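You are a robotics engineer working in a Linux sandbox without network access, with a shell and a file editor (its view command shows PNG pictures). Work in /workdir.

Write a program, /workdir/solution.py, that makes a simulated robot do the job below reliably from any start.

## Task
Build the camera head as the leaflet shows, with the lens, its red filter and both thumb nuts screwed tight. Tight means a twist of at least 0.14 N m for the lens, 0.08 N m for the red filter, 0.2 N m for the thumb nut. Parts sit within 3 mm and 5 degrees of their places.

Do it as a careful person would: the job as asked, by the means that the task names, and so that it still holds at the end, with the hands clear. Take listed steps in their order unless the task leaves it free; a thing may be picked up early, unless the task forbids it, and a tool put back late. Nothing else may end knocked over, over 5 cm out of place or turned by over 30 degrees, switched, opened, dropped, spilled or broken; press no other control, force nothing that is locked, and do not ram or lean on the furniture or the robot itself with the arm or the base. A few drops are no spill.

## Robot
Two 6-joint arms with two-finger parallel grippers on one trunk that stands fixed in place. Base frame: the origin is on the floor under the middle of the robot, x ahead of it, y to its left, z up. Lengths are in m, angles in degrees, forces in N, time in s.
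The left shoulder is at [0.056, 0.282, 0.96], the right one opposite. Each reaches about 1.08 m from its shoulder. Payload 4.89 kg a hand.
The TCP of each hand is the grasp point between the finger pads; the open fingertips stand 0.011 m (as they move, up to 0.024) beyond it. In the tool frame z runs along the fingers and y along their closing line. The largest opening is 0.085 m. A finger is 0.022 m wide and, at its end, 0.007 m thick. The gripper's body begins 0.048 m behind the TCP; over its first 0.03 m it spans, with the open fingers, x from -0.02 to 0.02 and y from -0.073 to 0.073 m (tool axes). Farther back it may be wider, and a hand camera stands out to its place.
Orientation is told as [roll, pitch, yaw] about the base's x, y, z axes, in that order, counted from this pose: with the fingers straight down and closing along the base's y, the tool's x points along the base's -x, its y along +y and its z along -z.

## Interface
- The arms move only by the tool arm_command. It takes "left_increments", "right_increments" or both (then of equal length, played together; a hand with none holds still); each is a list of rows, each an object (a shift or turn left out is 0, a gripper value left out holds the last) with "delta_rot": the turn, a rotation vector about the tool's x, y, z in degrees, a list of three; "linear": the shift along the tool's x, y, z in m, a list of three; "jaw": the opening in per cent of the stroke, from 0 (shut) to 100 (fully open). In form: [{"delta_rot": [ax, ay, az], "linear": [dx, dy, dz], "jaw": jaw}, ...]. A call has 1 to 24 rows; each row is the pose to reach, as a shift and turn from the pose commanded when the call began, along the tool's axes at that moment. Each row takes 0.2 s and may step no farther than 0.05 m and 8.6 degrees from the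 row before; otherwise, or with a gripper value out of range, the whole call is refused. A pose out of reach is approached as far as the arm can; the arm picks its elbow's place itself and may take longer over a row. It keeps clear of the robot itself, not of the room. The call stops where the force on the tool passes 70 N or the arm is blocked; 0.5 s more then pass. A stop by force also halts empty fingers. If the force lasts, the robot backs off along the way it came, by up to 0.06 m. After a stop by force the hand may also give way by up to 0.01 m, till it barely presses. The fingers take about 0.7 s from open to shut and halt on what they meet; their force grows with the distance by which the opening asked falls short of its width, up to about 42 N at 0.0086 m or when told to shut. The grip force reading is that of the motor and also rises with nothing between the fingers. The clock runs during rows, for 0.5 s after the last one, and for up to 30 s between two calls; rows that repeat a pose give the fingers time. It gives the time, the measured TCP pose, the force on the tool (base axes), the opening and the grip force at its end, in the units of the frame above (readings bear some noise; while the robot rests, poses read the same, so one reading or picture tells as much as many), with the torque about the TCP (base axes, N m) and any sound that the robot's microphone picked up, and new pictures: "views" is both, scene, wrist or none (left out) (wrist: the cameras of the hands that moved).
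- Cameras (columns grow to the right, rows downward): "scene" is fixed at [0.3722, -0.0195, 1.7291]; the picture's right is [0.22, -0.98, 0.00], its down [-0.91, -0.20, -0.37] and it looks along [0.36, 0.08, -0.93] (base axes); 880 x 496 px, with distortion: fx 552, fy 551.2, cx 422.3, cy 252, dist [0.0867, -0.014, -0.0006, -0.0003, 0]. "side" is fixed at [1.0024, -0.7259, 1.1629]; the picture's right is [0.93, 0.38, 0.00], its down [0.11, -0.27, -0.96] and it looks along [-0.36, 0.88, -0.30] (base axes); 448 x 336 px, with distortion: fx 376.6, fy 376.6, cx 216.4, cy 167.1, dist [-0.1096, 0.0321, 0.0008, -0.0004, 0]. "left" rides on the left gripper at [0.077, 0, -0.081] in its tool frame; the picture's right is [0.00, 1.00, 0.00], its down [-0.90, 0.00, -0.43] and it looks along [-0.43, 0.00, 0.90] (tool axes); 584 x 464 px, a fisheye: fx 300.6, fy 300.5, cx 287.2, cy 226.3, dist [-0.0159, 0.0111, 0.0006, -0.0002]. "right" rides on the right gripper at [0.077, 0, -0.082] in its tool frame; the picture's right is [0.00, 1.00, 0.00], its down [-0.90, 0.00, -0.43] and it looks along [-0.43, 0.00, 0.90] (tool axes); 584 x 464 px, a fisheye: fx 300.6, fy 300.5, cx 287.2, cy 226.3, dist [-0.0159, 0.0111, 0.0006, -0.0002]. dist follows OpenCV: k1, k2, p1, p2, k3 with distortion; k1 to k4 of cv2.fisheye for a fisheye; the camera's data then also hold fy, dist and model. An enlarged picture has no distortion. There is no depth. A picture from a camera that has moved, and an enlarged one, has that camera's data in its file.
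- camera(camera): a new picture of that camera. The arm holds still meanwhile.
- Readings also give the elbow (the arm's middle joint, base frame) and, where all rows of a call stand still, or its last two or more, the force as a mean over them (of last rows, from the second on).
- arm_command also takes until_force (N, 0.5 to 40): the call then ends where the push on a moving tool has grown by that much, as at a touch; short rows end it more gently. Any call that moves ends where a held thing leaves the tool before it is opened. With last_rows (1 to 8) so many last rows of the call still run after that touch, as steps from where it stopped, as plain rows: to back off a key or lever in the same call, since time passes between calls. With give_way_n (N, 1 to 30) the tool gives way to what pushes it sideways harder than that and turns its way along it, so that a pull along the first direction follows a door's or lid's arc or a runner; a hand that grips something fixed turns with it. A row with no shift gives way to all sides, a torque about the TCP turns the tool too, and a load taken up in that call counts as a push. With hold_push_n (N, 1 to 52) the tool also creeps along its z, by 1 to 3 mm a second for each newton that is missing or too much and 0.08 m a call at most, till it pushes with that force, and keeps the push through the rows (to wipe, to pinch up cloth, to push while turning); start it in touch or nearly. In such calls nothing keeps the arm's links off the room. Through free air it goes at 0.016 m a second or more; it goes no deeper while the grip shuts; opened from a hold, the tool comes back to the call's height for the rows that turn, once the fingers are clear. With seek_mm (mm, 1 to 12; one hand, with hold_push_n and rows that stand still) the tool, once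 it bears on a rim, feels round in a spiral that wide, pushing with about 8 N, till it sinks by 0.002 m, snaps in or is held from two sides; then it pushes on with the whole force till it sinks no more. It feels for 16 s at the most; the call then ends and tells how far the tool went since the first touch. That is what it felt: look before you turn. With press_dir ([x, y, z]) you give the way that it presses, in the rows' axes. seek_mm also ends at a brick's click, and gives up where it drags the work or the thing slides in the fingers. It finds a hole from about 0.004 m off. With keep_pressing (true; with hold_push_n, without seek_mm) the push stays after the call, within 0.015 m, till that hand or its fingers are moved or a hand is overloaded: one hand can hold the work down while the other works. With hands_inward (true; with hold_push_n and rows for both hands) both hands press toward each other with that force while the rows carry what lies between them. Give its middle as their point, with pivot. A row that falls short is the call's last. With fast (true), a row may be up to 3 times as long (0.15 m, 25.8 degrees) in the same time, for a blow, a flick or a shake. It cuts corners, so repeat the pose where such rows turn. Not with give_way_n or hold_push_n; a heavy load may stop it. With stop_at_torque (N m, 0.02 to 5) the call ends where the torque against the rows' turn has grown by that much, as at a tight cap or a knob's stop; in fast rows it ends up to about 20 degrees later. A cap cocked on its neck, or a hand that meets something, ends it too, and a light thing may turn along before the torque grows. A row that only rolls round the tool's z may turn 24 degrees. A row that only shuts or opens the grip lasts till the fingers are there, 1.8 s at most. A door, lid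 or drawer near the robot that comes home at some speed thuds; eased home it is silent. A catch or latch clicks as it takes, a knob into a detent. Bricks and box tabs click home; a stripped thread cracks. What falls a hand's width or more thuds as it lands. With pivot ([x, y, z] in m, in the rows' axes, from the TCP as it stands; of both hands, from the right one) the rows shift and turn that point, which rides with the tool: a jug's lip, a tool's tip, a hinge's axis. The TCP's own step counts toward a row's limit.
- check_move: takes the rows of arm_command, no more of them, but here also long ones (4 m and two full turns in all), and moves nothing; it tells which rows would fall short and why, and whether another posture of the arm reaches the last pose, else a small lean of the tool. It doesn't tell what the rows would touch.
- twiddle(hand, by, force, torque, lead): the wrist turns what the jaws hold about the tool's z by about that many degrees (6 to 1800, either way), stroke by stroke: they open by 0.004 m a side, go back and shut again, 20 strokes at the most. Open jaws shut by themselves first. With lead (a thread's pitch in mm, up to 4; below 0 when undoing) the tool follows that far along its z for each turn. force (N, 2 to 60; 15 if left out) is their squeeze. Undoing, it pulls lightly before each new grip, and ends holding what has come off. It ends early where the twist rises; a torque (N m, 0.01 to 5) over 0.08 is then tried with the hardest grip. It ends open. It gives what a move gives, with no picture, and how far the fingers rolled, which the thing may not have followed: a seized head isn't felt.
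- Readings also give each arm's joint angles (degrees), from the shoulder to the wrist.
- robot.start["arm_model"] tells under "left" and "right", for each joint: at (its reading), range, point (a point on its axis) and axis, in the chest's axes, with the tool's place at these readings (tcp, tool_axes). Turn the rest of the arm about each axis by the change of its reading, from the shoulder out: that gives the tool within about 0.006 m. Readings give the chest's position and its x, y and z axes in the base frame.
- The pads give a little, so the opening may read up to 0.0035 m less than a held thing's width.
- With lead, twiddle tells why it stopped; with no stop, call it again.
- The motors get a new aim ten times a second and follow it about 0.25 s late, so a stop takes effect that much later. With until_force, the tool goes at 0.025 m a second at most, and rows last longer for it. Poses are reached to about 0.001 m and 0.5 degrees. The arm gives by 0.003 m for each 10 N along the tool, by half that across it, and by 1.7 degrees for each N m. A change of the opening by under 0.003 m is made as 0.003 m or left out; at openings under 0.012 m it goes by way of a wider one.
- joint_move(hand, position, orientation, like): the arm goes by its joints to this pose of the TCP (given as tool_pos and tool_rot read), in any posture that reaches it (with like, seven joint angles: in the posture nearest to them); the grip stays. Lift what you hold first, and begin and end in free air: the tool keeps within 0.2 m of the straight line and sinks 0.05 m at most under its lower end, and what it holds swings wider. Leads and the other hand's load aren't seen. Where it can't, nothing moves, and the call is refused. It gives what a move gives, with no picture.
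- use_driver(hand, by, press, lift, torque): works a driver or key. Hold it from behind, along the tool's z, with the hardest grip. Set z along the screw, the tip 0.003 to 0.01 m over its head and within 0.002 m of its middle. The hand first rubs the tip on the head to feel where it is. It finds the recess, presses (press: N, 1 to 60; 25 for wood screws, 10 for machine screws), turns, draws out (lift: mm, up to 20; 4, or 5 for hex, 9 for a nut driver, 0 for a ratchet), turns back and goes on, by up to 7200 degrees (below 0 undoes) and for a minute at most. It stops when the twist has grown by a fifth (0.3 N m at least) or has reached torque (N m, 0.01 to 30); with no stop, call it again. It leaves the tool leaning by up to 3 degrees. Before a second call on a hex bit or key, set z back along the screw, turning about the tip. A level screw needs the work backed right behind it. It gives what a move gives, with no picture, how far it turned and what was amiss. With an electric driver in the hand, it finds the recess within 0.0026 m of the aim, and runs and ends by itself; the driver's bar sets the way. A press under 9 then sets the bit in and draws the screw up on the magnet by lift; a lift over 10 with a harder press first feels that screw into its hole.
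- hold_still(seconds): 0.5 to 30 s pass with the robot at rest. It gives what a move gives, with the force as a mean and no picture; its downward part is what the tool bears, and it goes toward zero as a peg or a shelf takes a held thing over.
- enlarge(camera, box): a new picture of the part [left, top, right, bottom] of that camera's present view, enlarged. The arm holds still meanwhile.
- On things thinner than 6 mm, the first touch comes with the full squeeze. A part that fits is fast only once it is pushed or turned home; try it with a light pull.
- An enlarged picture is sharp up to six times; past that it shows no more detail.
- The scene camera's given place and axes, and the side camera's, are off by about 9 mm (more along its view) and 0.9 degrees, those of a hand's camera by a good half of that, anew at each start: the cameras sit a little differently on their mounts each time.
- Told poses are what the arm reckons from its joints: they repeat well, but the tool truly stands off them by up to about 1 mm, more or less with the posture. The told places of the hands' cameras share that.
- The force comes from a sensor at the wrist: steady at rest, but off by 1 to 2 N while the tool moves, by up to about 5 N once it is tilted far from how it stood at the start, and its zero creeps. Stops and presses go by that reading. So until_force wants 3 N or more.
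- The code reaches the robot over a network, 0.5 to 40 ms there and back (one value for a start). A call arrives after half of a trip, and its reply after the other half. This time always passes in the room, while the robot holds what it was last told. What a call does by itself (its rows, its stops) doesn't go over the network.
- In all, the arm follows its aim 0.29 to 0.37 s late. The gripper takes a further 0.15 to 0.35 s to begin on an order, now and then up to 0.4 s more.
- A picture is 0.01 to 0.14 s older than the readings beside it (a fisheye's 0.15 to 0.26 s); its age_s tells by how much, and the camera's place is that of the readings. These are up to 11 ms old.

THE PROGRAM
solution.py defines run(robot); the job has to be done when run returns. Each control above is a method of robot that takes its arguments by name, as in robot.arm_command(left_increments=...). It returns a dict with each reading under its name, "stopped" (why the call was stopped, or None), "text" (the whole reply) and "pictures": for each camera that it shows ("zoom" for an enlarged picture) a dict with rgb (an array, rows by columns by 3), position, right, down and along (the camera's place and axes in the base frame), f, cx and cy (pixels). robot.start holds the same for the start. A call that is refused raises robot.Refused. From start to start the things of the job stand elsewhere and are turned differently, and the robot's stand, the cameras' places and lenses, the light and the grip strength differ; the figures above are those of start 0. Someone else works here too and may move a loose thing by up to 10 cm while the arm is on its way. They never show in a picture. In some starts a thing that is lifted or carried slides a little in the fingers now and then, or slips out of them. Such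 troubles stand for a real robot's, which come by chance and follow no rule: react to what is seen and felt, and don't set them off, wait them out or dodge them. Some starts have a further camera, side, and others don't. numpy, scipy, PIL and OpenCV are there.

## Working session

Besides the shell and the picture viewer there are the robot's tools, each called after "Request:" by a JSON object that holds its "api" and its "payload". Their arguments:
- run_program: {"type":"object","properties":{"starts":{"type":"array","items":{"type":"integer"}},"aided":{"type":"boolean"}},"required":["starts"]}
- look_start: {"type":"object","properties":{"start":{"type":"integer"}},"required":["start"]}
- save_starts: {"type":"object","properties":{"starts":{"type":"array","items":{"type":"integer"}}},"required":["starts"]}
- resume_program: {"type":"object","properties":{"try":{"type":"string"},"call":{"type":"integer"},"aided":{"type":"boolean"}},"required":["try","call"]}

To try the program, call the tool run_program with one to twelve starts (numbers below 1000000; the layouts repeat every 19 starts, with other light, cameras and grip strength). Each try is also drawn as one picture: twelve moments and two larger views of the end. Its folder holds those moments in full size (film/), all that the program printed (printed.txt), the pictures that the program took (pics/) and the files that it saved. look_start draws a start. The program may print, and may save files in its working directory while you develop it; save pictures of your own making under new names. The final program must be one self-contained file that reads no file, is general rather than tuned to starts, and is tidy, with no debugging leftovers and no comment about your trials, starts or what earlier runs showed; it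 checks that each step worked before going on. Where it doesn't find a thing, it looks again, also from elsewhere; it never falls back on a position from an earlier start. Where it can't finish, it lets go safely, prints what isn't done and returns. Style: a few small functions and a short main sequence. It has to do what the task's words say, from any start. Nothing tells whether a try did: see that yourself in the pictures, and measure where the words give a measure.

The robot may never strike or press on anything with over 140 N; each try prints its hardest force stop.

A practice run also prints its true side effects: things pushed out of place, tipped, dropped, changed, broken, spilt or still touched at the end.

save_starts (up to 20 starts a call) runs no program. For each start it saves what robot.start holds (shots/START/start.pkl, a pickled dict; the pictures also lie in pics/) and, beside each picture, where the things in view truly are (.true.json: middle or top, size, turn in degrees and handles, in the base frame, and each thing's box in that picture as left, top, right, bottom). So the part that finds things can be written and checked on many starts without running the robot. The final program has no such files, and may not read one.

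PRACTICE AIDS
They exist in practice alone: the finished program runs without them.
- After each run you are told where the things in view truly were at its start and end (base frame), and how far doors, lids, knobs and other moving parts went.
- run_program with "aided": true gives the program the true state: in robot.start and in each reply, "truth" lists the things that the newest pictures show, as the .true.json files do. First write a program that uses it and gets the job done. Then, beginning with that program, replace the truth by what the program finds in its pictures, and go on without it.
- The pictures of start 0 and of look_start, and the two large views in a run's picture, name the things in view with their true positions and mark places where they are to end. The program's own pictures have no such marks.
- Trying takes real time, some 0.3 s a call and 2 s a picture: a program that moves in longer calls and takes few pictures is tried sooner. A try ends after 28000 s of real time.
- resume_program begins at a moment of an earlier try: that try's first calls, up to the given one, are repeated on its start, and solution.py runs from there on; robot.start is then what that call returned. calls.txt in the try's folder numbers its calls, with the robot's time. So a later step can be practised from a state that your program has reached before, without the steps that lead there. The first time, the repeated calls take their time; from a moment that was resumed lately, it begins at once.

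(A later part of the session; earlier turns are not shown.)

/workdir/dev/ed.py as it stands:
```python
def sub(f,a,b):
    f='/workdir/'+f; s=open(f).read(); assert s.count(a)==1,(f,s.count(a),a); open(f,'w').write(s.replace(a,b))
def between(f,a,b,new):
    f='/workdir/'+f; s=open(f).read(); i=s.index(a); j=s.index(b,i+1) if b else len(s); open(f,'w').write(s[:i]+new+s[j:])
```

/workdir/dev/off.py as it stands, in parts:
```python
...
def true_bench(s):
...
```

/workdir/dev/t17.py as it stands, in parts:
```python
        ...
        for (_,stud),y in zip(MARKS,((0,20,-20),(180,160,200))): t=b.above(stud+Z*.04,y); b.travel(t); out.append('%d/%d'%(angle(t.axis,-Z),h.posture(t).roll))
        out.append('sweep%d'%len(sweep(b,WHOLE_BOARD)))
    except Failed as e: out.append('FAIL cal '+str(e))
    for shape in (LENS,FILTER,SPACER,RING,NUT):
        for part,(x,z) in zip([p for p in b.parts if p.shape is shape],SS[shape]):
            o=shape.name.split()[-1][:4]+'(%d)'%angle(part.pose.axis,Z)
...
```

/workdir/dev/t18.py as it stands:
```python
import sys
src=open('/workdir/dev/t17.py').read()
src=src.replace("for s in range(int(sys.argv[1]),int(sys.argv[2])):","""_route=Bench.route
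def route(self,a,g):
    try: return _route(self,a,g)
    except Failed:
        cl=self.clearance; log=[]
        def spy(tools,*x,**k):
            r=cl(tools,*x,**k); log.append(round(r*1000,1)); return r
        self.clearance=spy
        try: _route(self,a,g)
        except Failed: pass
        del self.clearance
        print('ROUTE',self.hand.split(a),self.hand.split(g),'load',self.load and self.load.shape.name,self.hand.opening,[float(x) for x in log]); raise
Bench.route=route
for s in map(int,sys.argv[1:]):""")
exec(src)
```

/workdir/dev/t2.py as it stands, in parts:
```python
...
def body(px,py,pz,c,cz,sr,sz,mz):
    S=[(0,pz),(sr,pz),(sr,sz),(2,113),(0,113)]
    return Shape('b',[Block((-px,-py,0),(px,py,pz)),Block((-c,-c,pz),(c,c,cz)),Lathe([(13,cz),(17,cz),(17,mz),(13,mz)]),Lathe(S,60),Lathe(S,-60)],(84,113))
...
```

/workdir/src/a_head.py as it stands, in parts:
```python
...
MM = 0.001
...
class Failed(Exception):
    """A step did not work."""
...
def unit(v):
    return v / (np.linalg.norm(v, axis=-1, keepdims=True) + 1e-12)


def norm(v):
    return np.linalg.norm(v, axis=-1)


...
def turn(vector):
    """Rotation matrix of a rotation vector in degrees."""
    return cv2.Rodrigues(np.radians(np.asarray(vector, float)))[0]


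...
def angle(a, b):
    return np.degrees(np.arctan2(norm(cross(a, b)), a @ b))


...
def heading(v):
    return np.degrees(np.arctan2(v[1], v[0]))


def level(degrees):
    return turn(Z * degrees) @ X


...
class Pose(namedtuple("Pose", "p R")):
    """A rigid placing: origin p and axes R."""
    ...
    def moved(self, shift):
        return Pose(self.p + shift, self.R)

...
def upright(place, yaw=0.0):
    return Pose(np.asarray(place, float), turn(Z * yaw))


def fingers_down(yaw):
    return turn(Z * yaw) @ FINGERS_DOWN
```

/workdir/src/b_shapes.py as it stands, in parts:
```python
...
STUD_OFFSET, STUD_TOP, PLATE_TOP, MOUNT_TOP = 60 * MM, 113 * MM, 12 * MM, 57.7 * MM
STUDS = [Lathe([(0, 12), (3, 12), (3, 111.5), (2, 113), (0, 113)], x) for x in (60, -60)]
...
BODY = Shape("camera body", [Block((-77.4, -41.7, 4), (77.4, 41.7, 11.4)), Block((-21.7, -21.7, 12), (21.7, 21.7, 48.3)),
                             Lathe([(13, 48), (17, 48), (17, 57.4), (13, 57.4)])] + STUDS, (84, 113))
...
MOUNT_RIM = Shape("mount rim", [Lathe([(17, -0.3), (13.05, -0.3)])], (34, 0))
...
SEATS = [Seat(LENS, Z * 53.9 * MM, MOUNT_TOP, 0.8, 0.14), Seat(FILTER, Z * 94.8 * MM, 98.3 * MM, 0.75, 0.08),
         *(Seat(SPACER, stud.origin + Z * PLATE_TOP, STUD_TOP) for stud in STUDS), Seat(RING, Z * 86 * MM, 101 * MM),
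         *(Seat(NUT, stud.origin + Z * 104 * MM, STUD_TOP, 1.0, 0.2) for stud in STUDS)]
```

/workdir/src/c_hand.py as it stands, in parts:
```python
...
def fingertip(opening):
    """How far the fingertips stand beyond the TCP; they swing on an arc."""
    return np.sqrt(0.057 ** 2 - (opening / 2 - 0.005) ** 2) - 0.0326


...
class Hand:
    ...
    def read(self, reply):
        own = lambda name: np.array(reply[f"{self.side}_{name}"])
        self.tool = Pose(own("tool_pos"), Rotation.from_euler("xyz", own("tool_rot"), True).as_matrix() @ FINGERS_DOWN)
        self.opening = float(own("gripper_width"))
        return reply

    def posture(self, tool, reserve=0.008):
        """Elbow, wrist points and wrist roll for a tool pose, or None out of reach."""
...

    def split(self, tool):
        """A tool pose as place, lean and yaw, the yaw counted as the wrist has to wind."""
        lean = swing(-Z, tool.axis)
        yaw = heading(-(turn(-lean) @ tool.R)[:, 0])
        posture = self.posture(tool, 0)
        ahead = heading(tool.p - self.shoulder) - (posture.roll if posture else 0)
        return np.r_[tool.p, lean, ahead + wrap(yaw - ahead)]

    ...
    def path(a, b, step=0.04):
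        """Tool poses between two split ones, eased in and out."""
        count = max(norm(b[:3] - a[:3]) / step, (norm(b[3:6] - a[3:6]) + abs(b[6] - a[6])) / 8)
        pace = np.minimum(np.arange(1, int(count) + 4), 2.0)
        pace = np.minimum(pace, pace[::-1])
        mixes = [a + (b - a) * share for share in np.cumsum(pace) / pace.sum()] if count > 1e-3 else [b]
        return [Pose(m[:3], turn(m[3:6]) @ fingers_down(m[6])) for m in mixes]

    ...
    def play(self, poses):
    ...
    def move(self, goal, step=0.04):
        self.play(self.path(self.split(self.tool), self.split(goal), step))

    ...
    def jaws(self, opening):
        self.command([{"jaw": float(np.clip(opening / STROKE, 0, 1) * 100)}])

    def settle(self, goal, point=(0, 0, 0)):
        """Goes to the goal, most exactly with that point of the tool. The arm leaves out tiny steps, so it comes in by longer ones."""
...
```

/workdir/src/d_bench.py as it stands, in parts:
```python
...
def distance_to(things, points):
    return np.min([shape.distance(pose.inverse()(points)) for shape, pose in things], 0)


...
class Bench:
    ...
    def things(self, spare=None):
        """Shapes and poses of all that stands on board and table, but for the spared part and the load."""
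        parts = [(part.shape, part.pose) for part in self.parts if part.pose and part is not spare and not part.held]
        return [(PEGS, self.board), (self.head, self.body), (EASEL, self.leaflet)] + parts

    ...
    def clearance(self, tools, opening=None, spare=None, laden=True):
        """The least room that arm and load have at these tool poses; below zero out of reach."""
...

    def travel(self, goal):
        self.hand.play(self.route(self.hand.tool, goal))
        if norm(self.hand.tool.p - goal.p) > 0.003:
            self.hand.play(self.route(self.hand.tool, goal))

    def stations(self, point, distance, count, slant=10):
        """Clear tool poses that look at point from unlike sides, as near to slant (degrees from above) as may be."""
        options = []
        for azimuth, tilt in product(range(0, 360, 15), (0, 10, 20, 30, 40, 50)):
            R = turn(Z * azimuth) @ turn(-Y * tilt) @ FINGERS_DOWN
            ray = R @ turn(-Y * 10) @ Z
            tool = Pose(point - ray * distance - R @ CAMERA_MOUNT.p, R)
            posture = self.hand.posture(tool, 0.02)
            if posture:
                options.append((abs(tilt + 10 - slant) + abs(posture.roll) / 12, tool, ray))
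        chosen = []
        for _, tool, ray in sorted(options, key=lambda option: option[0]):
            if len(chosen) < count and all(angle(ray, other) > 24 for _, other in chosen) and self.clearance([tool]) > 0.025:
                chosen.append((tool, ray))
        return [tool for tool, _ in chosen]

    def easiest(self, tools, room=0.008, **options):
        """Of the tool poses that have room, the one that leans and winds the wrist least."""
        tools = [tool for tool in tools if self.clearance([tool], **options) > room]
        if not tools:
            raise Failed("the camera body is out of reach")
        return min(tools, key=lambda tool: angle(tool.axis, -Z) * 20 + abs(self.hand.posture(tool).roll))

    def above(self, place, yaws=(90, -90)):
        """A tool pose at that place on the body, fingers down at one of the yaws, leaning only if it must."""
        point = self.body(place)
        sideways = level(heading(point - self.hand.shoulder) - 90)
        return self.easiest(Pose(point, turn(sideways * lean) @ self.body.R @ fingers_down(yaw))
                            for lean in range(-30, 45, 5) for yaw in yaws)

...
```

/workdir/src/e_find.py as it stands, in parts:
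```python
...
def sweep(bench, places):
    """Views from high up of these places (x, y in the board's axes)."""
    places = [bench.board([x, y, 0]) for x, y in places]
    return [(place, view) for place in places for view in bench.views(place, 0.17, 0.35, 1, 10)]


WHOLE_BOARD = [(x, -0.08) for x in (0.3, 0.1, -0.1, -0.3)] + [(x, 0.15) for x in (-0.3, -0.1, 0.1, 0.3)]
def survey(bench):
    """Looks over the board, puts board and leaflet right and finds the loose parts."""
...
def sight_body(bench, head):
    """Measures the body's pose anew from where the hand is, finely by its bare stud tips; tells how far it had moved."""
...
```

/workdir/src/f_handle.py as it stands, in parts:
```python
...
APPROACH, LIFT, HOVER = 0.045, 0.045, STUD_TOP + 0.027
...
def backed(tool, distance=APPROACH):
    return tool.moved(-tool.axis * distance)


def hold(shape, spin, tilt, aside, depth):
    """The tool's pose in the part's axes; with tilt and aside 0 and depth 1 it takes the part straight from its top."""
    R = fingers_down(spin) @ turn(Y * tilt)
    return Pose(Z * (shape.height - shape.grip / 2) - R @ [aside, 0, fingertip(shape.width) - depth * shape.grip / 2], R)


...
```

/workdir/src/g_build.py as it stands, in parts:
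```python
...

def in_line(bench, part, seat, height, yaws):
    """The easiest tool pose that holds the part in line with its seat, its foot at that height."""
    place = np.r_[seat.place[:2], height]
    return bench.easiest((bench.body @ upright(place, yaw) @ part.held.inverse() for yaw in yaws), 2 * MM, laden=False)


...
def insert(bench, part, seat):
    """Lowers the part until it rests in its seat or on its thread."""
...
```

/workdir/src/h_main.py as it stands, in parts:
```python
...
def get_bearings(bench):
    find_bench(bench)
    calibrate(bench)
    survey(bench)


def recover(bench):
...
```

View /workdir/start0/pics/000_scene.png

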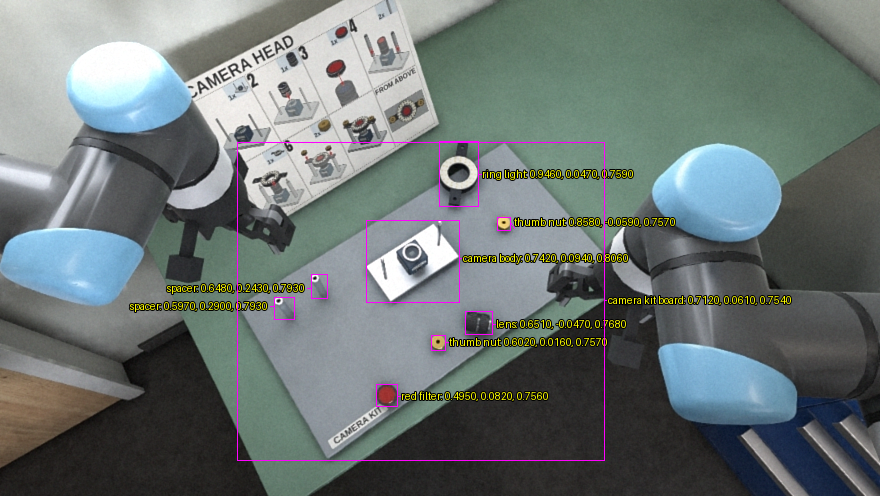

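```bash
cd /workdir; cat dev/off.py; ls runs | tail -30; python3 - <<'E'
exec(open('/workdir/dev/off.py').read())
for s in range(19):
    b=true_bench(s)
    d=[norm((b.body(st.origin)-b.hand.shoulder)[:2]) for st in STUDS]
    print(s,b.hand.side,b.board.p.round(3),round(heading(b.board.R[:,0]),1),np.round(d,3))
E
```

```text
import sys,pickle,glob,time,json,os
for f in sorted(os.path.basename(f)[:-3] for f in glob.glob('/workdir/src/*.py')): exec(compile(open(f'/workdir/src/{f}.py').read(),f,'exec'))
np.set_printoptions(suppress=True,linewidth=200,precision=2)
def loadv(f,mount=None):
    p=pickle.load(open(f+'.pkl','rb')); p['rgb']=cv2.imread(f+'.png')[...,::-1].copy()
    R=Rotation.from_matrix(np.c_[p['right'],p['down'],p['along']]).as_matrix()
    return View.of(p,Pose(p['tool_p'],R@CAMERA_MOUNT.R.T),mount or CAMERA_MOUNT)
def draw(v,shape,pose,size=440,crop=None,color=(0,0,255)):
    im=(v.image[...,::-1]*255).astype(np.uint8).copy(); _,uv,_=v.outline(shape,pose,shape.width/25)
    if crop:
        c=v.pixels(pose(shape.middle)); h=shape.reach*crop*v.scale(pose(shape.middle)); sc=size/2/h
        M=np.c_[np.eye(2)*sc,size/2-c*sc]
    else: M=np.c_[np.eye(2)*size/max(im.shape[:2]),[0,0]]
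    im=cv2.warpAffine(im,M,(size,size),flags=cv2.INTER_CUBIC)
    for q in uv@M[:,:2].T+M[:,2]: cv2.circle(im,tuple(q.round().astype(int)),0,color,-1)
    return im
def sheet(ims,cols,f='/workdir/dev/v.png'):
    ims=ims+[ims[0]*0]*(-len(ims)%cols); cv2.imwrite(f,np.vstack([np.hstack(ims[i:i+cols]) for i in range(0,len(ims),cols)]))

def scene_view(n):
    K=np.array([[n['f'],0,n['cx']],[0,n.get('fy',n['f']),n['cy']],[0,0,1]]); K2=K.copy(); K2[1,1]=n['f']
    p=dict(n); p['rgb']=cv2.undistort(n['rgb'],K,np.array(n['dist']),None,K2) if 'dist' in n else n['rgb']
    return View.of(p,camera_pose(p))
TRUTH=pickle.load(open('/workdir/dev/truth.pkl','rb'))
def true(s,name): return [t for t in TRUTH[s%19] if t['name']==name]
SH={'lens':LENS,'red filter':FILTER,'spacer':SPACER,'ring light':RING,'thumb nut':NUT}
def true_pose(t,board):
    shape=SH[t['name']]; c=np.array(t['centre']); tilt=t['tilt']
    if shape is LENS: d=level(t['yaw']+180)
    else:
        q=board.inverse()(c); d=board.R@(X*np.sign(q[0]) if abs(q[0])-.31>abs(q[1])-.16 else Y*np.sign(q[1]))
    a=Z*np.cos(np.radians(tilt))+d*np.sin(np.radians(tilt))
    return shape.about(c,turn(swing(Z,a))@turn(Z*t['yaw']))
class FakeRobot:
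    def __init__(s,n): s.start=pickle.load(open(f'/workdir/shots/{n%19}/start.pkl','rb'))
def true_bench(s):
    b=Bench(FakeRobot(s)); t=true(s,'camera kit board')[0]; b.board=upright(t['centre'][:2]+[0.75],t['yaw']); b.body=b.board@upright((0,.045,0))
    tl=true(s,'leaflet'); L={0:(-20,330,0),3:(0,310,0),6:(0,360,0),7:(0,330,0),16:(0,330,0)}
    P=upright(tl[0]['centre'][:2]+[0.74],tl[0]['yaw']) if tl else b.board@upright((L[s%19][0]*MM,L[s%19][1]*MM,-.01))
    b.leaflet=P@Pose(-Y*0.0965,turn(-X*30))
    b.parts=[Part(SH[t['name']],true_pose(t,b.board)) for t in TRUTH[s%19] if t['name'] in SH]
    b.hand,b.idle=sorted((b.hand,b.idle),key=lambda hand:norm(hand.shoulder-b.body.p)+0.1*hand.sign)
    b.hand.tool=b.hand.home
    def play(poses): b.rows+=len(poses)+4.5; b.hand.tool=poses[-1] if poses else b.hand.tool
    b.rows=0; b.hand.play=play; b.hand.look=lambda p,r:None
    return b
np.set_printoptions(suppress=True,linewidth=200,precision=2)
def run_views(d):
    V=pickle.load(open(d+'/views.pkl','rb')); fs=[f for f in sorted(glob.glob(d+'/pics/*_zoom.png'),key=lambda f:int(os.path.basename(f).split('_')[0]))]
    fs=[f for f in fs if cv2.imread(f).shape[1]!=880]
    out=[]; fs=fs[-len(V):]
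    for r,f in zip(V,fs):
        v=View(np.sqrt(cv2.imread(f)[...,::-1].astype(np.float32)/255),r['f'],r['centre'],Pose(*r['carrier']),Pose(*r['mount'])); v.by=r['by']; v.point=r['point']; v.radius=r['radius']; v.file=f; out.append(v)
    return out
def text(pose): return f"{pose.p*1000} axis {np.degrees(pose.axis)} yaw {heading(pose.R[:,0]):.2f}"
017_start5
017_start7
018_start7
019_start7
020_start0
020_start12
021_start58
021_start60
022_start61
022_start79
023_start63
023_start65
023_start66
023_start71
024_start66
025_start66
026_start63
027_start59
027_start62
027_start67
027_start68
027_start70
027_start72
027_start73
027_start74
027_start75
027_start85
028_start85
029_start72
030_start72
0 right [0.71 0.06 0.75] -43.0 [0.87 0.85]
1 right [ 0.44 -0.03  0.75] -91.0 [0.53 0.61]
2 right [ 0.77 -0.08  0.75] -43.0 [0.85 0.81]
3 right [ 0.71 -0.15  0.75] -45.0 [0.77 0.73]
4 right [ 0.69 -0.01  0.75] -45.0 [0.81 0.79]
5 right [ 0.71 -0.06  0.75] -53.0 [0.8  0.79]
6 right [ 0.45 -0.38  0.75] -89.0 [0.44 0.44]
7 right [ 0.69 -0.05  0.75] -48.0 [0.78 0.76]
8 right [ 0.63 -0.06  0.75] -42.0 [0.73 0.7 ]
9 right [0.69 0.02 0.75] -47.0 [0.82 0.81]
10 right [0.62 0.04 0.75] -53.0 [0.77 0.77]
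11 right [ 0.62 -0.06  0.75] -43.0 [0.73 0.7 ]
12 right [ 0.68 -0.05  0.75] -45.0 [0.78 0.75]
13 right [0.61 0.02 0.75] -47.0 [0.76 0.75]
14 right [0.74 0.03 0.75] -49.0 [0.87 0.85]
15 right [ 0.61 -0.04  0.75] -42.0 [0.73 0.7 ]
16 right [ 0.71 -0.08  0.75] -43.0 [0.8  0.76]
17 right [ 0.64 -0.02  0.75] -48.0 [0.76 0.74]
18 right [0.75 0.02 0.75] -43.0 [0.88 0.85]
```

```bash
cd /workdir; nproc; python3 dev/t18.py 135 292 294 313 2>&1 | cut -c1-700; python3 - <<'E'
exec(open('/workdir/dev/off.py').read())
for s in (0,2,14,18):
    b=true_bench(s); o=[]
    for seat in SEATS:
        r=max(r for r in np.arange(0,0.3,0.0005) if r==0 or any(b.hand.posture(b.body@upright([*seat.place[:2],HOVER])@hold(seat.shape,spin,0,0,1),r) for spin in (90,-90)))
        o.append(round(r*1000,1))
    print(s,[float(x) for x in o])
E
```

```text
2
ROUTE [ 0.91 -0.13  0.82  0.   -0.    0.    6.53] [ 0.85 -0.11  0.92  0.   -0.    0.   60.21] load thumb nut 0.025 [24.5, 27.0, 0.8, -2.0, 10.4, -1000.0, -1000.0, -1000.0, -1000.0, -12.5, -7.5, 1.1, 17.0, 20.4, 22.1, -1000.0, -16.6, -17.9, -2.7, 2.6, 6.8, 13.3, 17.1, -16.6, -15.1, -14.5, -6.7, -1.4, 1.5, 3.1]
135 175s cpu 3 0/32 | 0/-100 | sweep8 | lens(90) [lean20 t70 r79 g14 a0]>(0,-11)r35 r-24 c7.7 | filt(0) r-14 c8.4 | spac(0) r72 c8.4 | spac(0) r79 c8.4 | ligh(0) [lean10 t10 r49 g7 a0]>(-18,-11)r7 r55 c24.7 | nut(0) FAIL no clear way for the arm | nut(0) r-60 c5.4 lig(249,1) len(-95,147) fil(-114,-85) nut(122,64) nut(85,-58) right [ 0.77 -0.1   0.75]
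ROUTE [ 0.81  0.05  0.88 10.   -0.    0.   90.  ] [   0.81    0.03    0.82   -9.72    2.36    0.   -103.67] load None 0.039 [26.4, 8.7, -2.9, -0.3, -1000.0, -1000.0, -1000.0, -1000.0, -1000.0, -24.2, -19.4, -8.4, -3.1, 1.1, -1000.0, -1000.0, -25.5, -22.8, -15.1, -8.8, -7.5, -7.0, -2.9, -25.5, -24.2, -17.6, -15.4, -15.4, -8.4, -7.7]
292 172s cpu 7 0/43 | 0/-87 | sweep8 | lens(90) [lean0 t90 r17 g14 a0]>(-3,-12)r32 [lean50 t40 r16 g14 a0]>(-12,-8)r-2 r67 c26.2 | filt(0) r-82 c8.4 | spac(0) r73 c8.4 | spac(0) r72 c8.4 | ligh(0) r67 c24.7 | nut(0) r-86 c5.4 | nut(0) FAIL no clear way for the arm lig(131,34) len(-198,24) fil(110,-101) nut(-261,18) nut(25,119) right [ 0.71 -0.04  0.75]
ROUTE [  0.76   0.13   0.82  -9.46  -3.24   0.   108.91] [ 0.71 -0.11  0.82 -2.59  9.66  0.   15.  ] load thumb nut 0.025 [16.2, 45.0, -25.3, -20.1, -1000.0, -1000.0, -1000.0, -1000.0, -1000.0, -25.2, -20.0, -8.8, 2.1, 8.2, -1000.0, -1000.0, -25.0, -22.8, -8.8, -8.8, -4.6, 0.2, 4.1, -24.9, -23.3, -15.2, -11.8, -8.8, -8.6, -8.4]
ROUTE [  0.76   0.13   0.82  -9.46  -3.24   0.   108.91] [ 0.58  0.01  0.88  5.   -8.66  0.   30.  ] load None 0.025 [16.2, 88.4, -15.7, -12.3, -1000.0, -1000.0, -1000.0, -1000.0, -1000.0, -19.0, -16.8, -6.0, 2.1, 8.2, -1000.0, -1000.0, -25.0, -20.7, -8.6, -6.4, -4.6, 0.2, 4.1, -24.9, -23.3, -15.2, -11.8, -7.6, -8.1, -5.5]
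294 146s cpu 4 0/47 | 0/-84 | sweep8 | lens(90) [lean22 t70 r49 g14 a0]>(1,-9)r127 r-68 c26.2 | filt(0) r-8 c8.4 | spac(0) r77 c8.4 | spac(0) r75 c8.4 | ligh(0) r71 c24.7 | nut(0) [lean10 t10 r-76 g7 a0] FAIL no clear way for the arm | nut(0) FAIL no clear way for the arm lig(160,-51) len(-212,152) fil(-285,-27) nut(-32,117) nut(-80,-121) right [0.7  0.02 0.75]
ROUTE [  0.83   0.09   0.81  -4.24  -9.06   0.   -25.1 ] [ 0.5   0.07  0.81  5.   -8.66  0.   30.  ] load ring light 0.078 [24.6, 45.0, -19.8, -15.0, -3.5, -1000.0, -1000.0, -1000.0, -1000.0, -9.7, -16.8, -4.5, 19.4, 22.1, 23.1, -1000.0, -13.6, -15.6, -11.6, -2.8, 9.0, 15.2, 19.3, -22.6, -20.2, -15.5, -11.8, -10.0, -4.7, -0.4]
313 153s cpu 4 0/46 | 0/-85 | sweep8 | lens(90) [lean20 t70 r99 g14 a0]>(-2,-10)r89 r-39 c11.2 | filt(0) r-39 c8.4 | spac(0) r76 c8.4 | spac(0) r74 c8.4 | ligh(0) [lean9 t10 r52 g7 a0] FAIL no clear way for the arm | nut(0) r-43 c13.1 | nut(0) r-45 c13.6 lig(40,145) len(131,-63) fil(192,-23) nut(284,-79) nut(244,4) right [0.7  0.02 0.75]
0 [40.5, 46.5, 18.0, 38.0, 49.5, 34.0, 54.5]
2 [66.5, 73.0, 34.0, 74.0, 76.0, 50.5, 91.5]
14 [36.0, 42.0, 16.5, 30.5, 45.0, 33.0, 47.0]
18 [36.5, 42.0, 10.0, 37.5, 45.0, 26.5, 54.0]
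```

```bash
cd /workdir; cp -r src dev/src_027; python3 - <<'E'
import sys; sys.path.insert(0,'dev')
from ed import *
between('src/d_bench.py','    def route(self','    def travel(','''    def via(self, end, height, ease, lean):
        """A split pose raised to that height; to stay in reach it is eased towards the board's front or leans outward."""
        hub = self.board([0, -0.1, height])
        return np.r_[end[:2] + ease * (hub[:2] - end[:2]), max(end[2], hub[2]),
                     end[3:6] * (1 - ease) + self.hand.outward(end[:3]) * lean, end[6]]

    def route(self, start, goal):
        """The lowest clear way between two tool poses, if possible with room for a load to slide down in the fingers."""
        ends, ways = [self.hand.split(tool) for tool in (start, goal)], []
        wanted = min(0.026 if self.load else 0.015, self.clearance([start]), self.clearance([goal])) - 0.001
        for bend, height in product(((0, 0), (0.15, 0), (0, 12), (0, 25), (0.4, 0), (1, 0)), (0, 0.08, 0.12, 0.16, 0.2, 0.25, 0.32)):
            stops = [ends[0], *(self.via(end, height, *bend) for end in ends), ends[1]]
            legs = [(a, b) for a, b in zip(stops, stops[1:]) if norm(a - b) > 1e-4]
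            ways.append((self.clearance([goal] + [tool for leg in legs for tool in self.hand.path(*leg, 0.012)]), legs))
            if ways[-1][0] > wanted:
                break
        room, legs = max(ways, key=lambda way: way[0])
        if room <= min(wanted, wanted / 2):
            raise Failed("no clear way for the arm")
        return [tool for leg in legs for tool in self.hand.path(*leg)]

''')
sub('src/d_bench.py','''        sideways = level(heading(point - self.hand.shoulder) - 90)
        return self.easiest(Pose(point, turn(sideways * lean) @ self.body.R @ fingers_down(yaw))''','''        return self.easiest(Pose(point, turn(self.hand.outward(point) * lean) @ self.body.R @ fingers_down(yaw))''')
sub('src/c_hand.py','''    def split(self, tool):''','''    def outward(self, point):
        """The axis about which fingers at that point lean away from the shoulder."""
        return level(heading(point - self.shoulder) - 90)

    def split(self, tool):''')
E
python3 dev/t18.py 135 292 294 313 2>&1 | cut -c1-700
```

```text
135 182s cpu 2 0/32 | 0/-100 | sweep8 | lens(90) [lean20 t70 r79 g14 a0]>(0,-11)r35 r-24 c7.7 | filt(0) r-14 c8.4 | spac(0) r72 c8.4 | spac(0) r79 c8.4 | ligh(0) [lean10 t10 r49 g7 a0]>(-18,-11)r7 r55 c24.7 | nut(0) r-47 c5.4 | nut(0) r-60 c5.4 lig(249,1) len(-95,147) fil(-114,-85) nut(122,64) nut(85,-58) right [ 0.77 -0.1   0.75]
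292 201s cpu 7 0/43 | 0/-87 | sweep8 | lens(90) [lean0 t90 r17 g14 a0]>(-3,-12)r32 [lean50 t40 r16 g14 a0]>(-12,-8)r-2 r67 c26.2 | filt(0) r-82 c8.4 | spac(0) r73 c8.4 | spac(0) r72 c8.4 | ligh(0) r67 c24.7 | nut(0) r-86 c5.4 | nut(0) [lean9 t10 r128 g14 a6]>(3,-8)r0 r-7 c5.4 lig(131,34) len(-198,24) fil(110,-101) nut(-261,18) nut(25,119) right [ 0.71 -0.04  0.75]
294 180s cpu 3 0/47 | 0/-84 | sweep8 | lens(90) [lean22 t70 r49 g14 a0]>(1,-9)r127 r-68 c26.2 | filt(0) r-8 c8.4 | spac(0) r77 c8.4 | spac(0) r75 c8.4 | ligh(0) r71 c24.7 | nut(0) [lean10 t10 r-76 g7 a0]>(9,-9)r0 r-22 c5.4 | nut(0) r-4 c5.4 lig(160,-51) len(-212,152) fil(-285,-27) nut(-32,117) nut(-80,-121) right [0.7  0.02 0.75]
313 174s cpu 3 0/46 | 0/-85 | sweep8 | lens(90) [lean20 t70 r99 g14 a0]>(-2,-10)r89 r-39 c11.2 | filt(0) r-39 c8.4 | spac(0) r76 c8.4 | spac(0) r74 c8.4 | ligh(0) [lean9 t10 r52 g7 a0]>(-18,-10)r6 r70 c24.7 | nut(0) r-43 c5.4 | nut(0) r-45 c5.4 lig(40,145) len(131,-63) fil(192,-23) nut(284,-79) nut(244,4) right [0.7  0.02 0.75]
```

```bash
cd /workdir; python3 - <<'E'
import sys; sys.path.insert(0,'dev')
from ed import *
sub('src/c_hand.py','''    def outward(self, point):''','''    def shortfall(self, tool, reserve=0.008):
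        """The least shift towards the shoulder, of some centimetres at most, that brings a tool pose within reach."""
        shifts = np.outer(np.arange(0, 0.036, 0.002), -level(heading(tool.p - self.shoulder)))
        return next((shift for shift in shifts if self.posture(tool.moved(shift), reserve)), shifts[0])

    def outward(self, point):''')
between('src/d_bench.py','    def travel(','    def stations(','''    def travel(self, goal):
        hand = self.hand
        for _ in range(2):
            hand.play(self.route(hand.tool.moved(hand.shortfall(hand.tool)), goal))
            if norm(hand.tool.p - goal.p) < 0.003:
                break

''')
sub('src/g_build.py','''def in_line(bench''','''def draw_near(bench):
    """Slides the body towards the robot by its lens mount, should a seat be too far off to be served from straight above."""
    hand = bench.hand
    tools = [bench.body @ upright([*seat.place[:2], HOVER]) @ hold(seat.shape, 90, 0, 0, 1) for seat in SEATS]
    shift = max((hand.shortfall(tool, 0.009) for tool in tools), key=norm)
    if shift.any():
        grip = bench.above(Z * (MOUNT_TOP - 7 * MM + fingertip(MOUNT_RIM.width)))
        hand.jaws(MOUNT_RIM.width + 0.014)
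        bench.travel(backed(grip, 0.07))
        hand.settle(grip)
        hand.jaws(0)
        hand.move(hand.tool.moved(shift + unit(shift) * 0.01), 0.005)
        hand.jaws(MOUNT_RIM.width + 0.014)
        hand.move(backed(hand.tool, 0.07))
        sight_body(bench, BODY)


def in_line(bench''')
sub('src/h_main.py','''    survey(bench)
''','''    survey(bench)
    draw_near(bench)
''')
E
python3 - <<'E'
exec(open('/workdir/dev/off.py').read())
for s in range(19):
    b=true_bench(s); hand=b.hand
    tools=[b.body @ upright([*seat.place[:2], HOVER]) @ hold(seat.shape, 90, 0, 0, 1) for seat in SEATS]
    print(s,[int(hand.posture(t,0).roll) if hand.posture(t,0) else None for t in tools],max((hand.shortfall(tool, 0.009) for tool in tools), key=norm), end=' ')
    g=b.above(Z*(MOUNT_TOP-7*MM+fingertip(.034))); print(round(angle(g.axis,-Z)), round(b.clearance([g],.048)*1000,1), round(b.clearance([g],.034)*1000,1)) if 0 else print()
E
```

```text
0 [-19, -19, -22, -15, -19, -22, -15] [-0. -0. -0.] Traceback (most recent call last):
  File "<stdin>", line 6, in <module>
  File "d_bench", line 108, in above
  File "d_bench", line 102, in easiest
Failed: the camera body is out of reach
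```

```bash
cd /workdir; python3 - <<'E'
import sys; sys.path.insert(0,'dev')
from ed import *
between('src/g_build.py','''        grip = bench.above(Z * (MOUNT_TOP''','''        sight_body(bench, BODY)''','''        hand.jaws(MOUNT_RIM.width + 0.014)
        over = bench.above(Z * HOVER)
        bench.travel(over)
        hand.settle(over.moved(Z * (MOUNT_TOP - 7 * MM + fingertip(MOUNT_RIM.width) - HOVER)))
        hand.jaws(0)
        hand.move(hand.tool.moved(shift + unit(shift) * 0.01), 0.005)
        hand.jaws(MOUNT_RIM.width + 0.014)
        hand.move(Pose(np.r_[hand.tool.p[:2], over.p[2]], over.R))
''')
s=open('dev/t17.py').read()
s=s.replace("        out.append('sweep%d'%len(sweep(b,WHOLE_BOARD)))\n","""        out.append('sweep%d'%len(sweep(b,WHOLE_BOARD)))
        shift=max((h.shortfall(b.body@upright([*seat.place[:2],HOVER])@hold(seat.shape,90,0,0,1),.009) for seat in SEATS),key=norm)
        if shift.any(): b.body=b.body.moved(shift+unit(shift)*.01); out.append('DRAWN %.0f gap %.0f'%(norm(shift)*1000+10,1000*distance_to(b.things()[3:],b.body(BODY.hull)).min()))
""")
open('dev/t17.py','w').write(s)
E
python3 - <<'E'
exec(open('/workdir/dev/off.py').read())
for s in range(19):
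    b=true_bench(s); hand=b.hand; hand.opening=.048
    tools=[b.body @ upright([*seat.place[:2], HOVER]) @ hold(seat.shape, 90, 0, 0, 1) for seat in SEATS]
    print(s,[int(hand.posture(t,0).roll) if hand.posture(t,0) else None for t in tools],max((hand.shortfall(tool, 0.009) for tool in tools), key=norm), end=' ')
    o=b.above(Z*HOVER); g=o.moved(Z*(MOUNT_TOP-7*MM+fingertip(.034)-HOVER)); print(round(angle(g.axis,-Z)), round(b.clearance([g],.048)*1000,1), round(b.clearance([g],.034)*1000,1))
E
(python3 dev/t17.py 100 210 > /tmp/a.txt &  python3 dev/t17.py 210 320 > /tmp/b.txt; wait) ; grep -c . /tmp/a.txt /tmp/b.txt; cat /tmp/a.txt /tmp/b.txt | grep -E "FAIL|DRAWN" | cut -c1-520
```

```text
0 [-19, -19, -22, -15, -19, -22, -15] [-0. -0. -0.] 0 -3.6 0.5
1 [29, 29, 24, 34, 29, 24, 34] [-0. -0. -0.] 0 -3.6 0.5
2 [-29, -29, -33, -26, -29, -33, -26] [-0. -0. -0.] 0 -3.6 0.5
3 [-31, -31, -35, -27, -31, -35, -27] [-0. -0. -0.] 0 -3.6 0.5
4 [-20, -20, -24, -16, -20, -24, -16] [-0. -0. -0.] 0 -3.6 0.5
5 [-17, -17, -21, -13, -17, -21, -13] [-0. -0. -0.] 0 -3.6 0.5
6 [-13, -13, -21, -5, -13, -21, -5] [-0. -0. -0.] 0 -3.6 0.5
7 [-20, -20, -25, -16, -20, -25, -16] [-0. -0. -0.] 0 -3.6 0.5
8 [-25, -25, -29, -20, -25, -29, -20] [-0. -0. -0.] 0 -3.6 0.5
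9 [-17, -17, -21, -12, -17, -21, -12] [-0. -0. -0.] 0 -3.6 0.5
10 [-7, -7, -12, -3, -7, -12, -3] [-0. -0. -0.] 0 -3.6 0.5
11 [-24, -24, -28, -19, -24, -28, -19] [-0. -0. -0.] 0 -3.6 0.5
12 [-23, -23, -27, -19, -23, -27, -19] [-0. -0. -0.] 0 -3.6 0.5
13 [-14, -14, -18, -9, -14, -18, -9] [-0. -0. -0.] 0 -3.6 0.5
14 [-15, -15, -19, -12, -15, -19, -12] [-0. -0. -0.] 0 -3.6 0.5
15 [-23, -23, -28, -19, -23, -28, -19] [-0. -0. -0.] 0 -3.6 0.5
16 [-28, -28, -32, -24, -28, -32, -24] [-0. -0. -0.] 0 -3.6 0.5
17 [-17, -17, -21, -12, -17, -21, -12] [-0. -0. -0.] 0 -3.6 0.5
18 [-22, -22, -26, -18, -22, -26, -18] [-0. -0. -0.] 0 -3.6 0.5
/tmp/a.txt:110
/tmp/b.txt:110
109 177s cpu 3 0/49 | 0/-82 | sweep8 | DRAWN 22 gap 60 | lens(90) FAIL no clear grip on the lens | filt(0) r63 c44.8 | spac(0) [lean10 t10 r-5 g14 a0]>(-12,-10)r2 r69 c8.4 | spac(0) [lean10 t10 r0 g14 a0]>(11,-10)r0 r77 c8.4 | ligh(0) r73 c24.7 | nut(0) [lean29 t29 r0 g14 a6]>(-2,-10)r-5 r19 c5.4 | nut(0) r77 c10.2 lig(-212,1) len(304,149) fil(101,-90) nut(181,142) nut(235,-133) right [0.74 0.06 0.75]
128 218s cpu 3 0/50 | 0/-82 | sweep8 | DRAWN 12 gap 69 | lens(90) [lean40 t50 r-80 g14 a0]>(0,-10)r28 r23 c22.1 | filt(0) r-46 c8.4 | spac(0) [lean10 t10 r-4 g14 a0]>(11,-11)r-2 r70 c8.4 | spac(0) [lean10 t10 r0 g14 a0]>(17,-6)r-5 r87 c8.4 | ligh(0) [lean20 t20 r7 g7 a0]>(-26,-11)r-3 r73 c24.7 | nut(0) [lean10 t10 r0 g14 a0]>(-8,-10)r-2 r-29 c5.4 | nut(0) r87 c8.4 lig(256,106) len(-151,148) fil(-115,-147) nut(284,11) nut(-155,-38) right [0.75 0.03 0.75]
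133 218s cpu 6 5/47 | 0/-85 | sweep8 | DRAWN 34 gap 45 | lens(90) [lean10 t100 r47 g14 a0]>(-12,-12)r-58 [lean40 t50 r-38 g14 a0]>(-18,-7)r6 r60 c26.2 | filt(0) r-69 c8.4 | spac(0) [lean9 t10 r2 g14 a0]>(-24,-11)r-3 r76 c8.4 | spac(0) [lean10 t10 r-3 g14 a0]>(-24,-3)r-3 r74 c8.4 | ligh(0) [lean29 t29 r-9 g7 a6]>(-24,-11)r-3 r70 c24.7 | nut(0) r86 c6.6 | nut(0) r34 c5.4 lig(196,115) len(-175,37) fil(-240,47) nut(146,-70) nut(-137,79) right [0.75 0.06 0.75]
147 197s cpu 4 4/49 | 0/-82 | sweep8 | DRAWN 32 gap 40 | lens(90) [lean50 t40 r-57 g14 a0]>(13,-11)r40 r12 c16.2 | filt(0) [lean50 t50 r43 g14 a6]>(1,-10)r4 r42 c8.4 | spac(0) [lean9 t10 r4 g14 a0]>(19,-7)r-5 FAIL the camera body is out of reach | spac(0) [lean10 t10 r-1 g14 a0]>(-18,-9)r6 r66 c8.4 | ligh(0) r72 c24.7 | nut(0) r89 c6.6 | nut(0) r-53 c5.4 lig(-302,-154) len(277,-138) fil(-275,129) nut(-82,-125) nut(-132,6) right [0.78 0.05 0.75]
170 204s cpu 3 5/42 | 0/-90 | sweep8 | DRAWN 34 gap 24 | lens(90) [lean30 t59 r-30 g14 a0]>(-14,-11)r28 r5 c16.2 | filt(0) r-84 c8.4 | spac(0) [lean9 t10 r-2 g14 a0]>(17,-11)r-5 FAIL the camera body is out of reach | spac(0) [lean9 t10 r1 g14 a0]>(-20,-1)r-7 r89 c8.4 | ligh(0) r65 c24.7 | nut(0) r-87 c5.4 | nut(0) [lean10 t10 r39 g14 a0]>(-4,-11)r-6 r-50 c5.4 lig(-287,-137) len(106,112) fil(-256,-47) nut(49,-93) nut(-42,-65) right [0.77 0.06 0.75]
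204 191s cpu 3 0/50 | 0/-81 | sweep8 | DRAWN 18 gap 23 | lens(90) [lean50 t40 r62 g14 a0]>(-10,-11)r1 r74 c26.2 | filt(0) r14 c8.4 | spac(0) [lean10 t10 r-4 g14 a0]>(17,-10)r-4 r70 c8.4 | spac(0) [lean10 t10 r0 g14 a0]>(23,-7)r-6 r88 c8.4 | ligh(0) r74 c24.7 | nut(0) r-49 c5.4 | nut(0) r28 c5.4 lig(-269,-70) len(160,-22) fil(-177,10) nut(27,-103) nut(109,-6) right [0.74 0.06 0.75]
208 224s cpu 3 5/45 | 0/-86 | sweep8 | DRAWN 30 gap 69 | lens(90) [lean40 t50 r-19 g14 a0]>(-14,-10)r24 r19 c22.1 | filt(0) r-80 c8.4 | spac(0) [lean9 t10 r0 g14 a0]>(-20,-6)r5 FAIL the camera body is out of reach | spac(0) [lean10 t10 r-5 g14 a0]>(15,-11)r-5 r83 c8.4 | ligh(0) [lean50 t50 r152 g7 a-6]>(23,-10)r57 r69 c24.7 | nut(0) [lean20 t20 r-9 g14 a0]>(-2,-11)r6 r15 c5.4 | nut(0) [lean20 t20 r4 g14 a0]>(5,-11)r0 r-36 c5.4 lig(212,138) len(-214,30) fil(-275,-77) nut(144,89) nut(272,43) right [0.78 0.03 0.75]
211 157s cpu 3 0/38 | 0/-94 | sweep8 | lens(90) FAIL no clear grip on the lens | filt(0) r41 c42.6 | spac(0) r78 c8.4 | spac(0) r75 c8.4 | ligh(0) [lean10 t10 r-38 g7 a0]>(-18,-11)r-5 r61 c24.7 | nut(0) r58 c10.2 | nut(0) r-74 c5.4 lig(262,19) len(300,145) fil(-165,1) nut(44,-103) nut(-222,136) right [ 0.77 -0.09  0.75]
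223 209s cpu 4 0/47 | 0/-84 | sweep8 | DRAWN 28 gap 84 | lens(90) [lean35 t59 r108 g14 a6]>(-16,-11)r29 r31 c26.2 | filt(0) r21 c8.4 | spac(0) [lean9 t10 r2 g14 a0]>(-2,-10)r6 r67 c8.4 | spac(0) [lean10 t10 r-2 g14 a0]>(17,1)r-2 r75 c8.4 | ligh(0) r71 c24.7 | nut(0) r-52 c5.4 | nut(0) [lean10 t9 r-2 g14 a0]>(5,-11)r0 r-74 c5.4 lig(169,-150) len(285,7) fil(-34,-134) nut(-273,-94) nut(-161,134) right [0.77 0.02 0.75]
247 222s cpu 14 0/47 | 0/-85 | sweep8 | DRAWN 30 gap -4 | lens(90) [lean0 t90 r-2 g14 a0]>(-15,-12)r49 [lean50 t40 r27 g14 a0]>(-18,-4)r-5 r80 c26.2 | filt(0) [lean20 t20 r-38 g14 a0]>(-6,-10)r-1 r60 c8.4 | spac(0) [lean9 t10 r2 g14 a0]>(15,-10)r-1 r76 c8.4 | spac(0) [lean10 t10 r-3 g14 a0]>(-24,-10)r-1 r74 c8.4 | ligh(0) [lean20 t20 r-16 g7 a0]>(21,-6)r-3 r70 c24.7 | nut(0) FAIL no clear grip on the thumb nut | nut(0) r34 c5.4 lig(197,105) len(-170,-14) fil(258,68) nut(29,-29) nut(32,-145) right [0.73 0.08 0.75]
249 200s cpu 9 5/35 | 0/-97 | sweep8 | DRAWN 36 gap -4 | lens(90) [lean20 t110 r-65 g14 a0]>(9,-10)r69 [lean49 t40 r40 g14 a0]>(-18,-10)r-4 r58 c26.2 | filt(0) r78 c8.4 | spac(0) r74 c8.4 | spac(0) r81 c8.4 | ligh(0) r58 c24.7 | nut(0) [lean40 t40 r-25 g14 a6]>(1,-10)r-3 r44 c8.4 | nut(0) r11 c5.4 lig(-296,-48) len(175,17) fil(-172,1) nut(-34,-36) nut(-71,-110) right [ 0.81 -0.05  0.75]
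268 191s cpu 2 0/33 | 0/-100 | sweep8 | DRAWN 22 gap 20 | lens(90) [lean50 t40 r-46 g14 a0]>(-12,-10)r2 r56 c26.2 | filt(0) r46 c8.4 | spac(0) r72 c8.4 | spac(0) r79 c8.4 | ligh(0) r56 c24.7 | nut(0) [lean20 t20 r-4 g14 a0]>(-4,-10)r-2 r-37 c5.4 | nut(0) [lean29 t29 r-21 g14 a6]>(3,-10)r7 r-30 c5.4 lig(34,-101) len(-254,-122) fil(163,-91) nut(259,4) nut(132,153) right [ 0.81 -0.08  0.75]
280 207s cpu 3 4/48 | 0/-84 | sweep8 | DRAWN 32 gap 15 | lens(90) [lean40 t50 r-86 g14 a0]>(3,-10)r3 r71 c26.2 | filt(0) r21 c8.4 | spac(0) [lean10 t10 r3 g14 a0]>(15,-10)r-4 FAIL the camera body is out of reach | spac(0) [lean10 t10 r-2 g14 a0]>(-26,-10)r-3 r75 c8.4 | ligh(0) r71 c24.7 | nut(0) [lean10 t10 r3 g14 a0]>(-4,-10)r-5 r-61 c5.4 | nut(0) [lean10 t9 r-1 g14 a0]>(-12,-10)r0 r5 c5.4 lig(-102,-78) len(-293,-56) fil(203,-46) nut(246,9) nut(-197,69) right [0.78 0.05 0.75]
287 193s cpu 3 0/40 | 0/-91 | sweep8 | DRAWN 14 gap 51 | lens(90) [lean50 t40 r18 g14 a0]>(3,-10)r-5 r74 c26.2 | filt(0) r14 c8.4 | spac(0) r70 c8.4 | spac(0) r78 c8.4 | ligh(0) [lean20 t20 r16 g7 a0]>(-24,-11)r1 r64 c24.7 | nut(0) r-29 c5.4 | nut(0) [lean9 t10 r-13 g14 a0]>(-4,-10)r0 r-31 c5.4 lig(202,66) len(-241,-152) fil(207,-30) nut(-75,-122) nut(135,80) right [ 0.8  -0.07  0.75]
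299 208s cpu 8 0/52 | 0/-79 | sweep8 | lens(90) [lean19 t90 r-74 g14 a0]>(-3,-8)r-6 [lean49 t39 r-5 g14 a0]>(-12,-8)r19 r26 c22.1 | filt(0) FAIL no clear grip on the red filter | spac(0) [lean10 t10 r-2 g14 a0]>(19,-8)r7 r62 c8.4 | spac(0) [lean10 t10 r2 g14 a0]>(17,0)r-4 r80 c8.4 | ligh(0) r76 c25.2 | nut(0) [lean19 t20 r0 g14 a0]>(-16,-2)r4 r62 c8.4 | nut(0) r0 c5.4 lig(-268,-100) len(-297,145) fil(-23,126) nut(259,91) nut(75,-114) right [0.75 0.02 0.75]
304 198s cpu 3 0/49 | 0/-82 | sweep8 | DRAWN 22 gap 54 | lens(90) [lean40 t50 r132 g14 a0]>(3,-11)r-6 r83 c26.2 | filt(0) r-56 c8.4 | spac(0) [lean9 t10 r5 g14 a0]>(13,-10)r1 r79 c8.4 | spac(0) [lean10 t10 r0 g14 a0]>(17,-5)r0 r77 c8.4 | ligh(0) r73 c24.7 | nut(0) r9 c5.4 | nut(0) r-12 c5.4 lig(-209,-152) len(-282,-72) fil(-95,-138) nut(-64,-84) nut(-158,54) right [0.72 0.09 0.75]
318 215s cpu 6 5/47 | 0/-85 | sweep8 | DRAWN 32 gap 52 | lens(90) [lean20 t110 r-62 g14 a0]>(-12,-12)r-61 [lean40 t50 r-40 g14 a0]>(-18,-7)r4 r60 c26.2 | filt(0) r40 c8.4 | spac(0) [lean9 t10 r2 g14 a0]>(-24,-11)r-5 FAIL the camera body is out of reach | spac(0) [lean10 t10 r-3 g14 a0]>(17,-10)r-5 r84 c8.4 | ligh(0) [lean10 t10 r-39 g7 a0]>(21,-5)r-5 r70 c24.7 | nut(0) [lean20 t20 r4 g14 a0]>(-4,-11)r-5 r-73 c5.4 | nut(0) r-45 c5.4 lig(285,-2) len(158,60) fil(-19,-101) nut(-152,118) nut(44,-91) right [0.77 0.05 0.7
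```

```bash
cd /workdir; python3 - <<'E'
exec(open('/workdir/dev/off.py').read())
b=true_bench(18); b.hand.opening=.048
for yaw in (0,15,30,45,60,75,90):
    o=b.above(Z*HOVER,(yaw,yaw-180)); g=o.moved(Z*(MOUNT_TOP-7*MM+fingertip(.034)-HOVER)); print(yaw,round(angle(g.axis,-Z)), round(b.clearance([g],.048)*1000,1), round(b.clearance([g],.034)*1000,1), round(b.clearance([g.moved(Z*.008)],.048)*1000,1))
E
```

```text
0 0 4.9 0.5 8.0
15 0 4.4 0.5 8.0
30 0 4.4 0.5 8.0
45 0 4.4 0.5 8.0
60 0 4.4 0.5 8.0
75 0 1.2 0.5 4.1
90 0 -3.6 0.5 0.2
```

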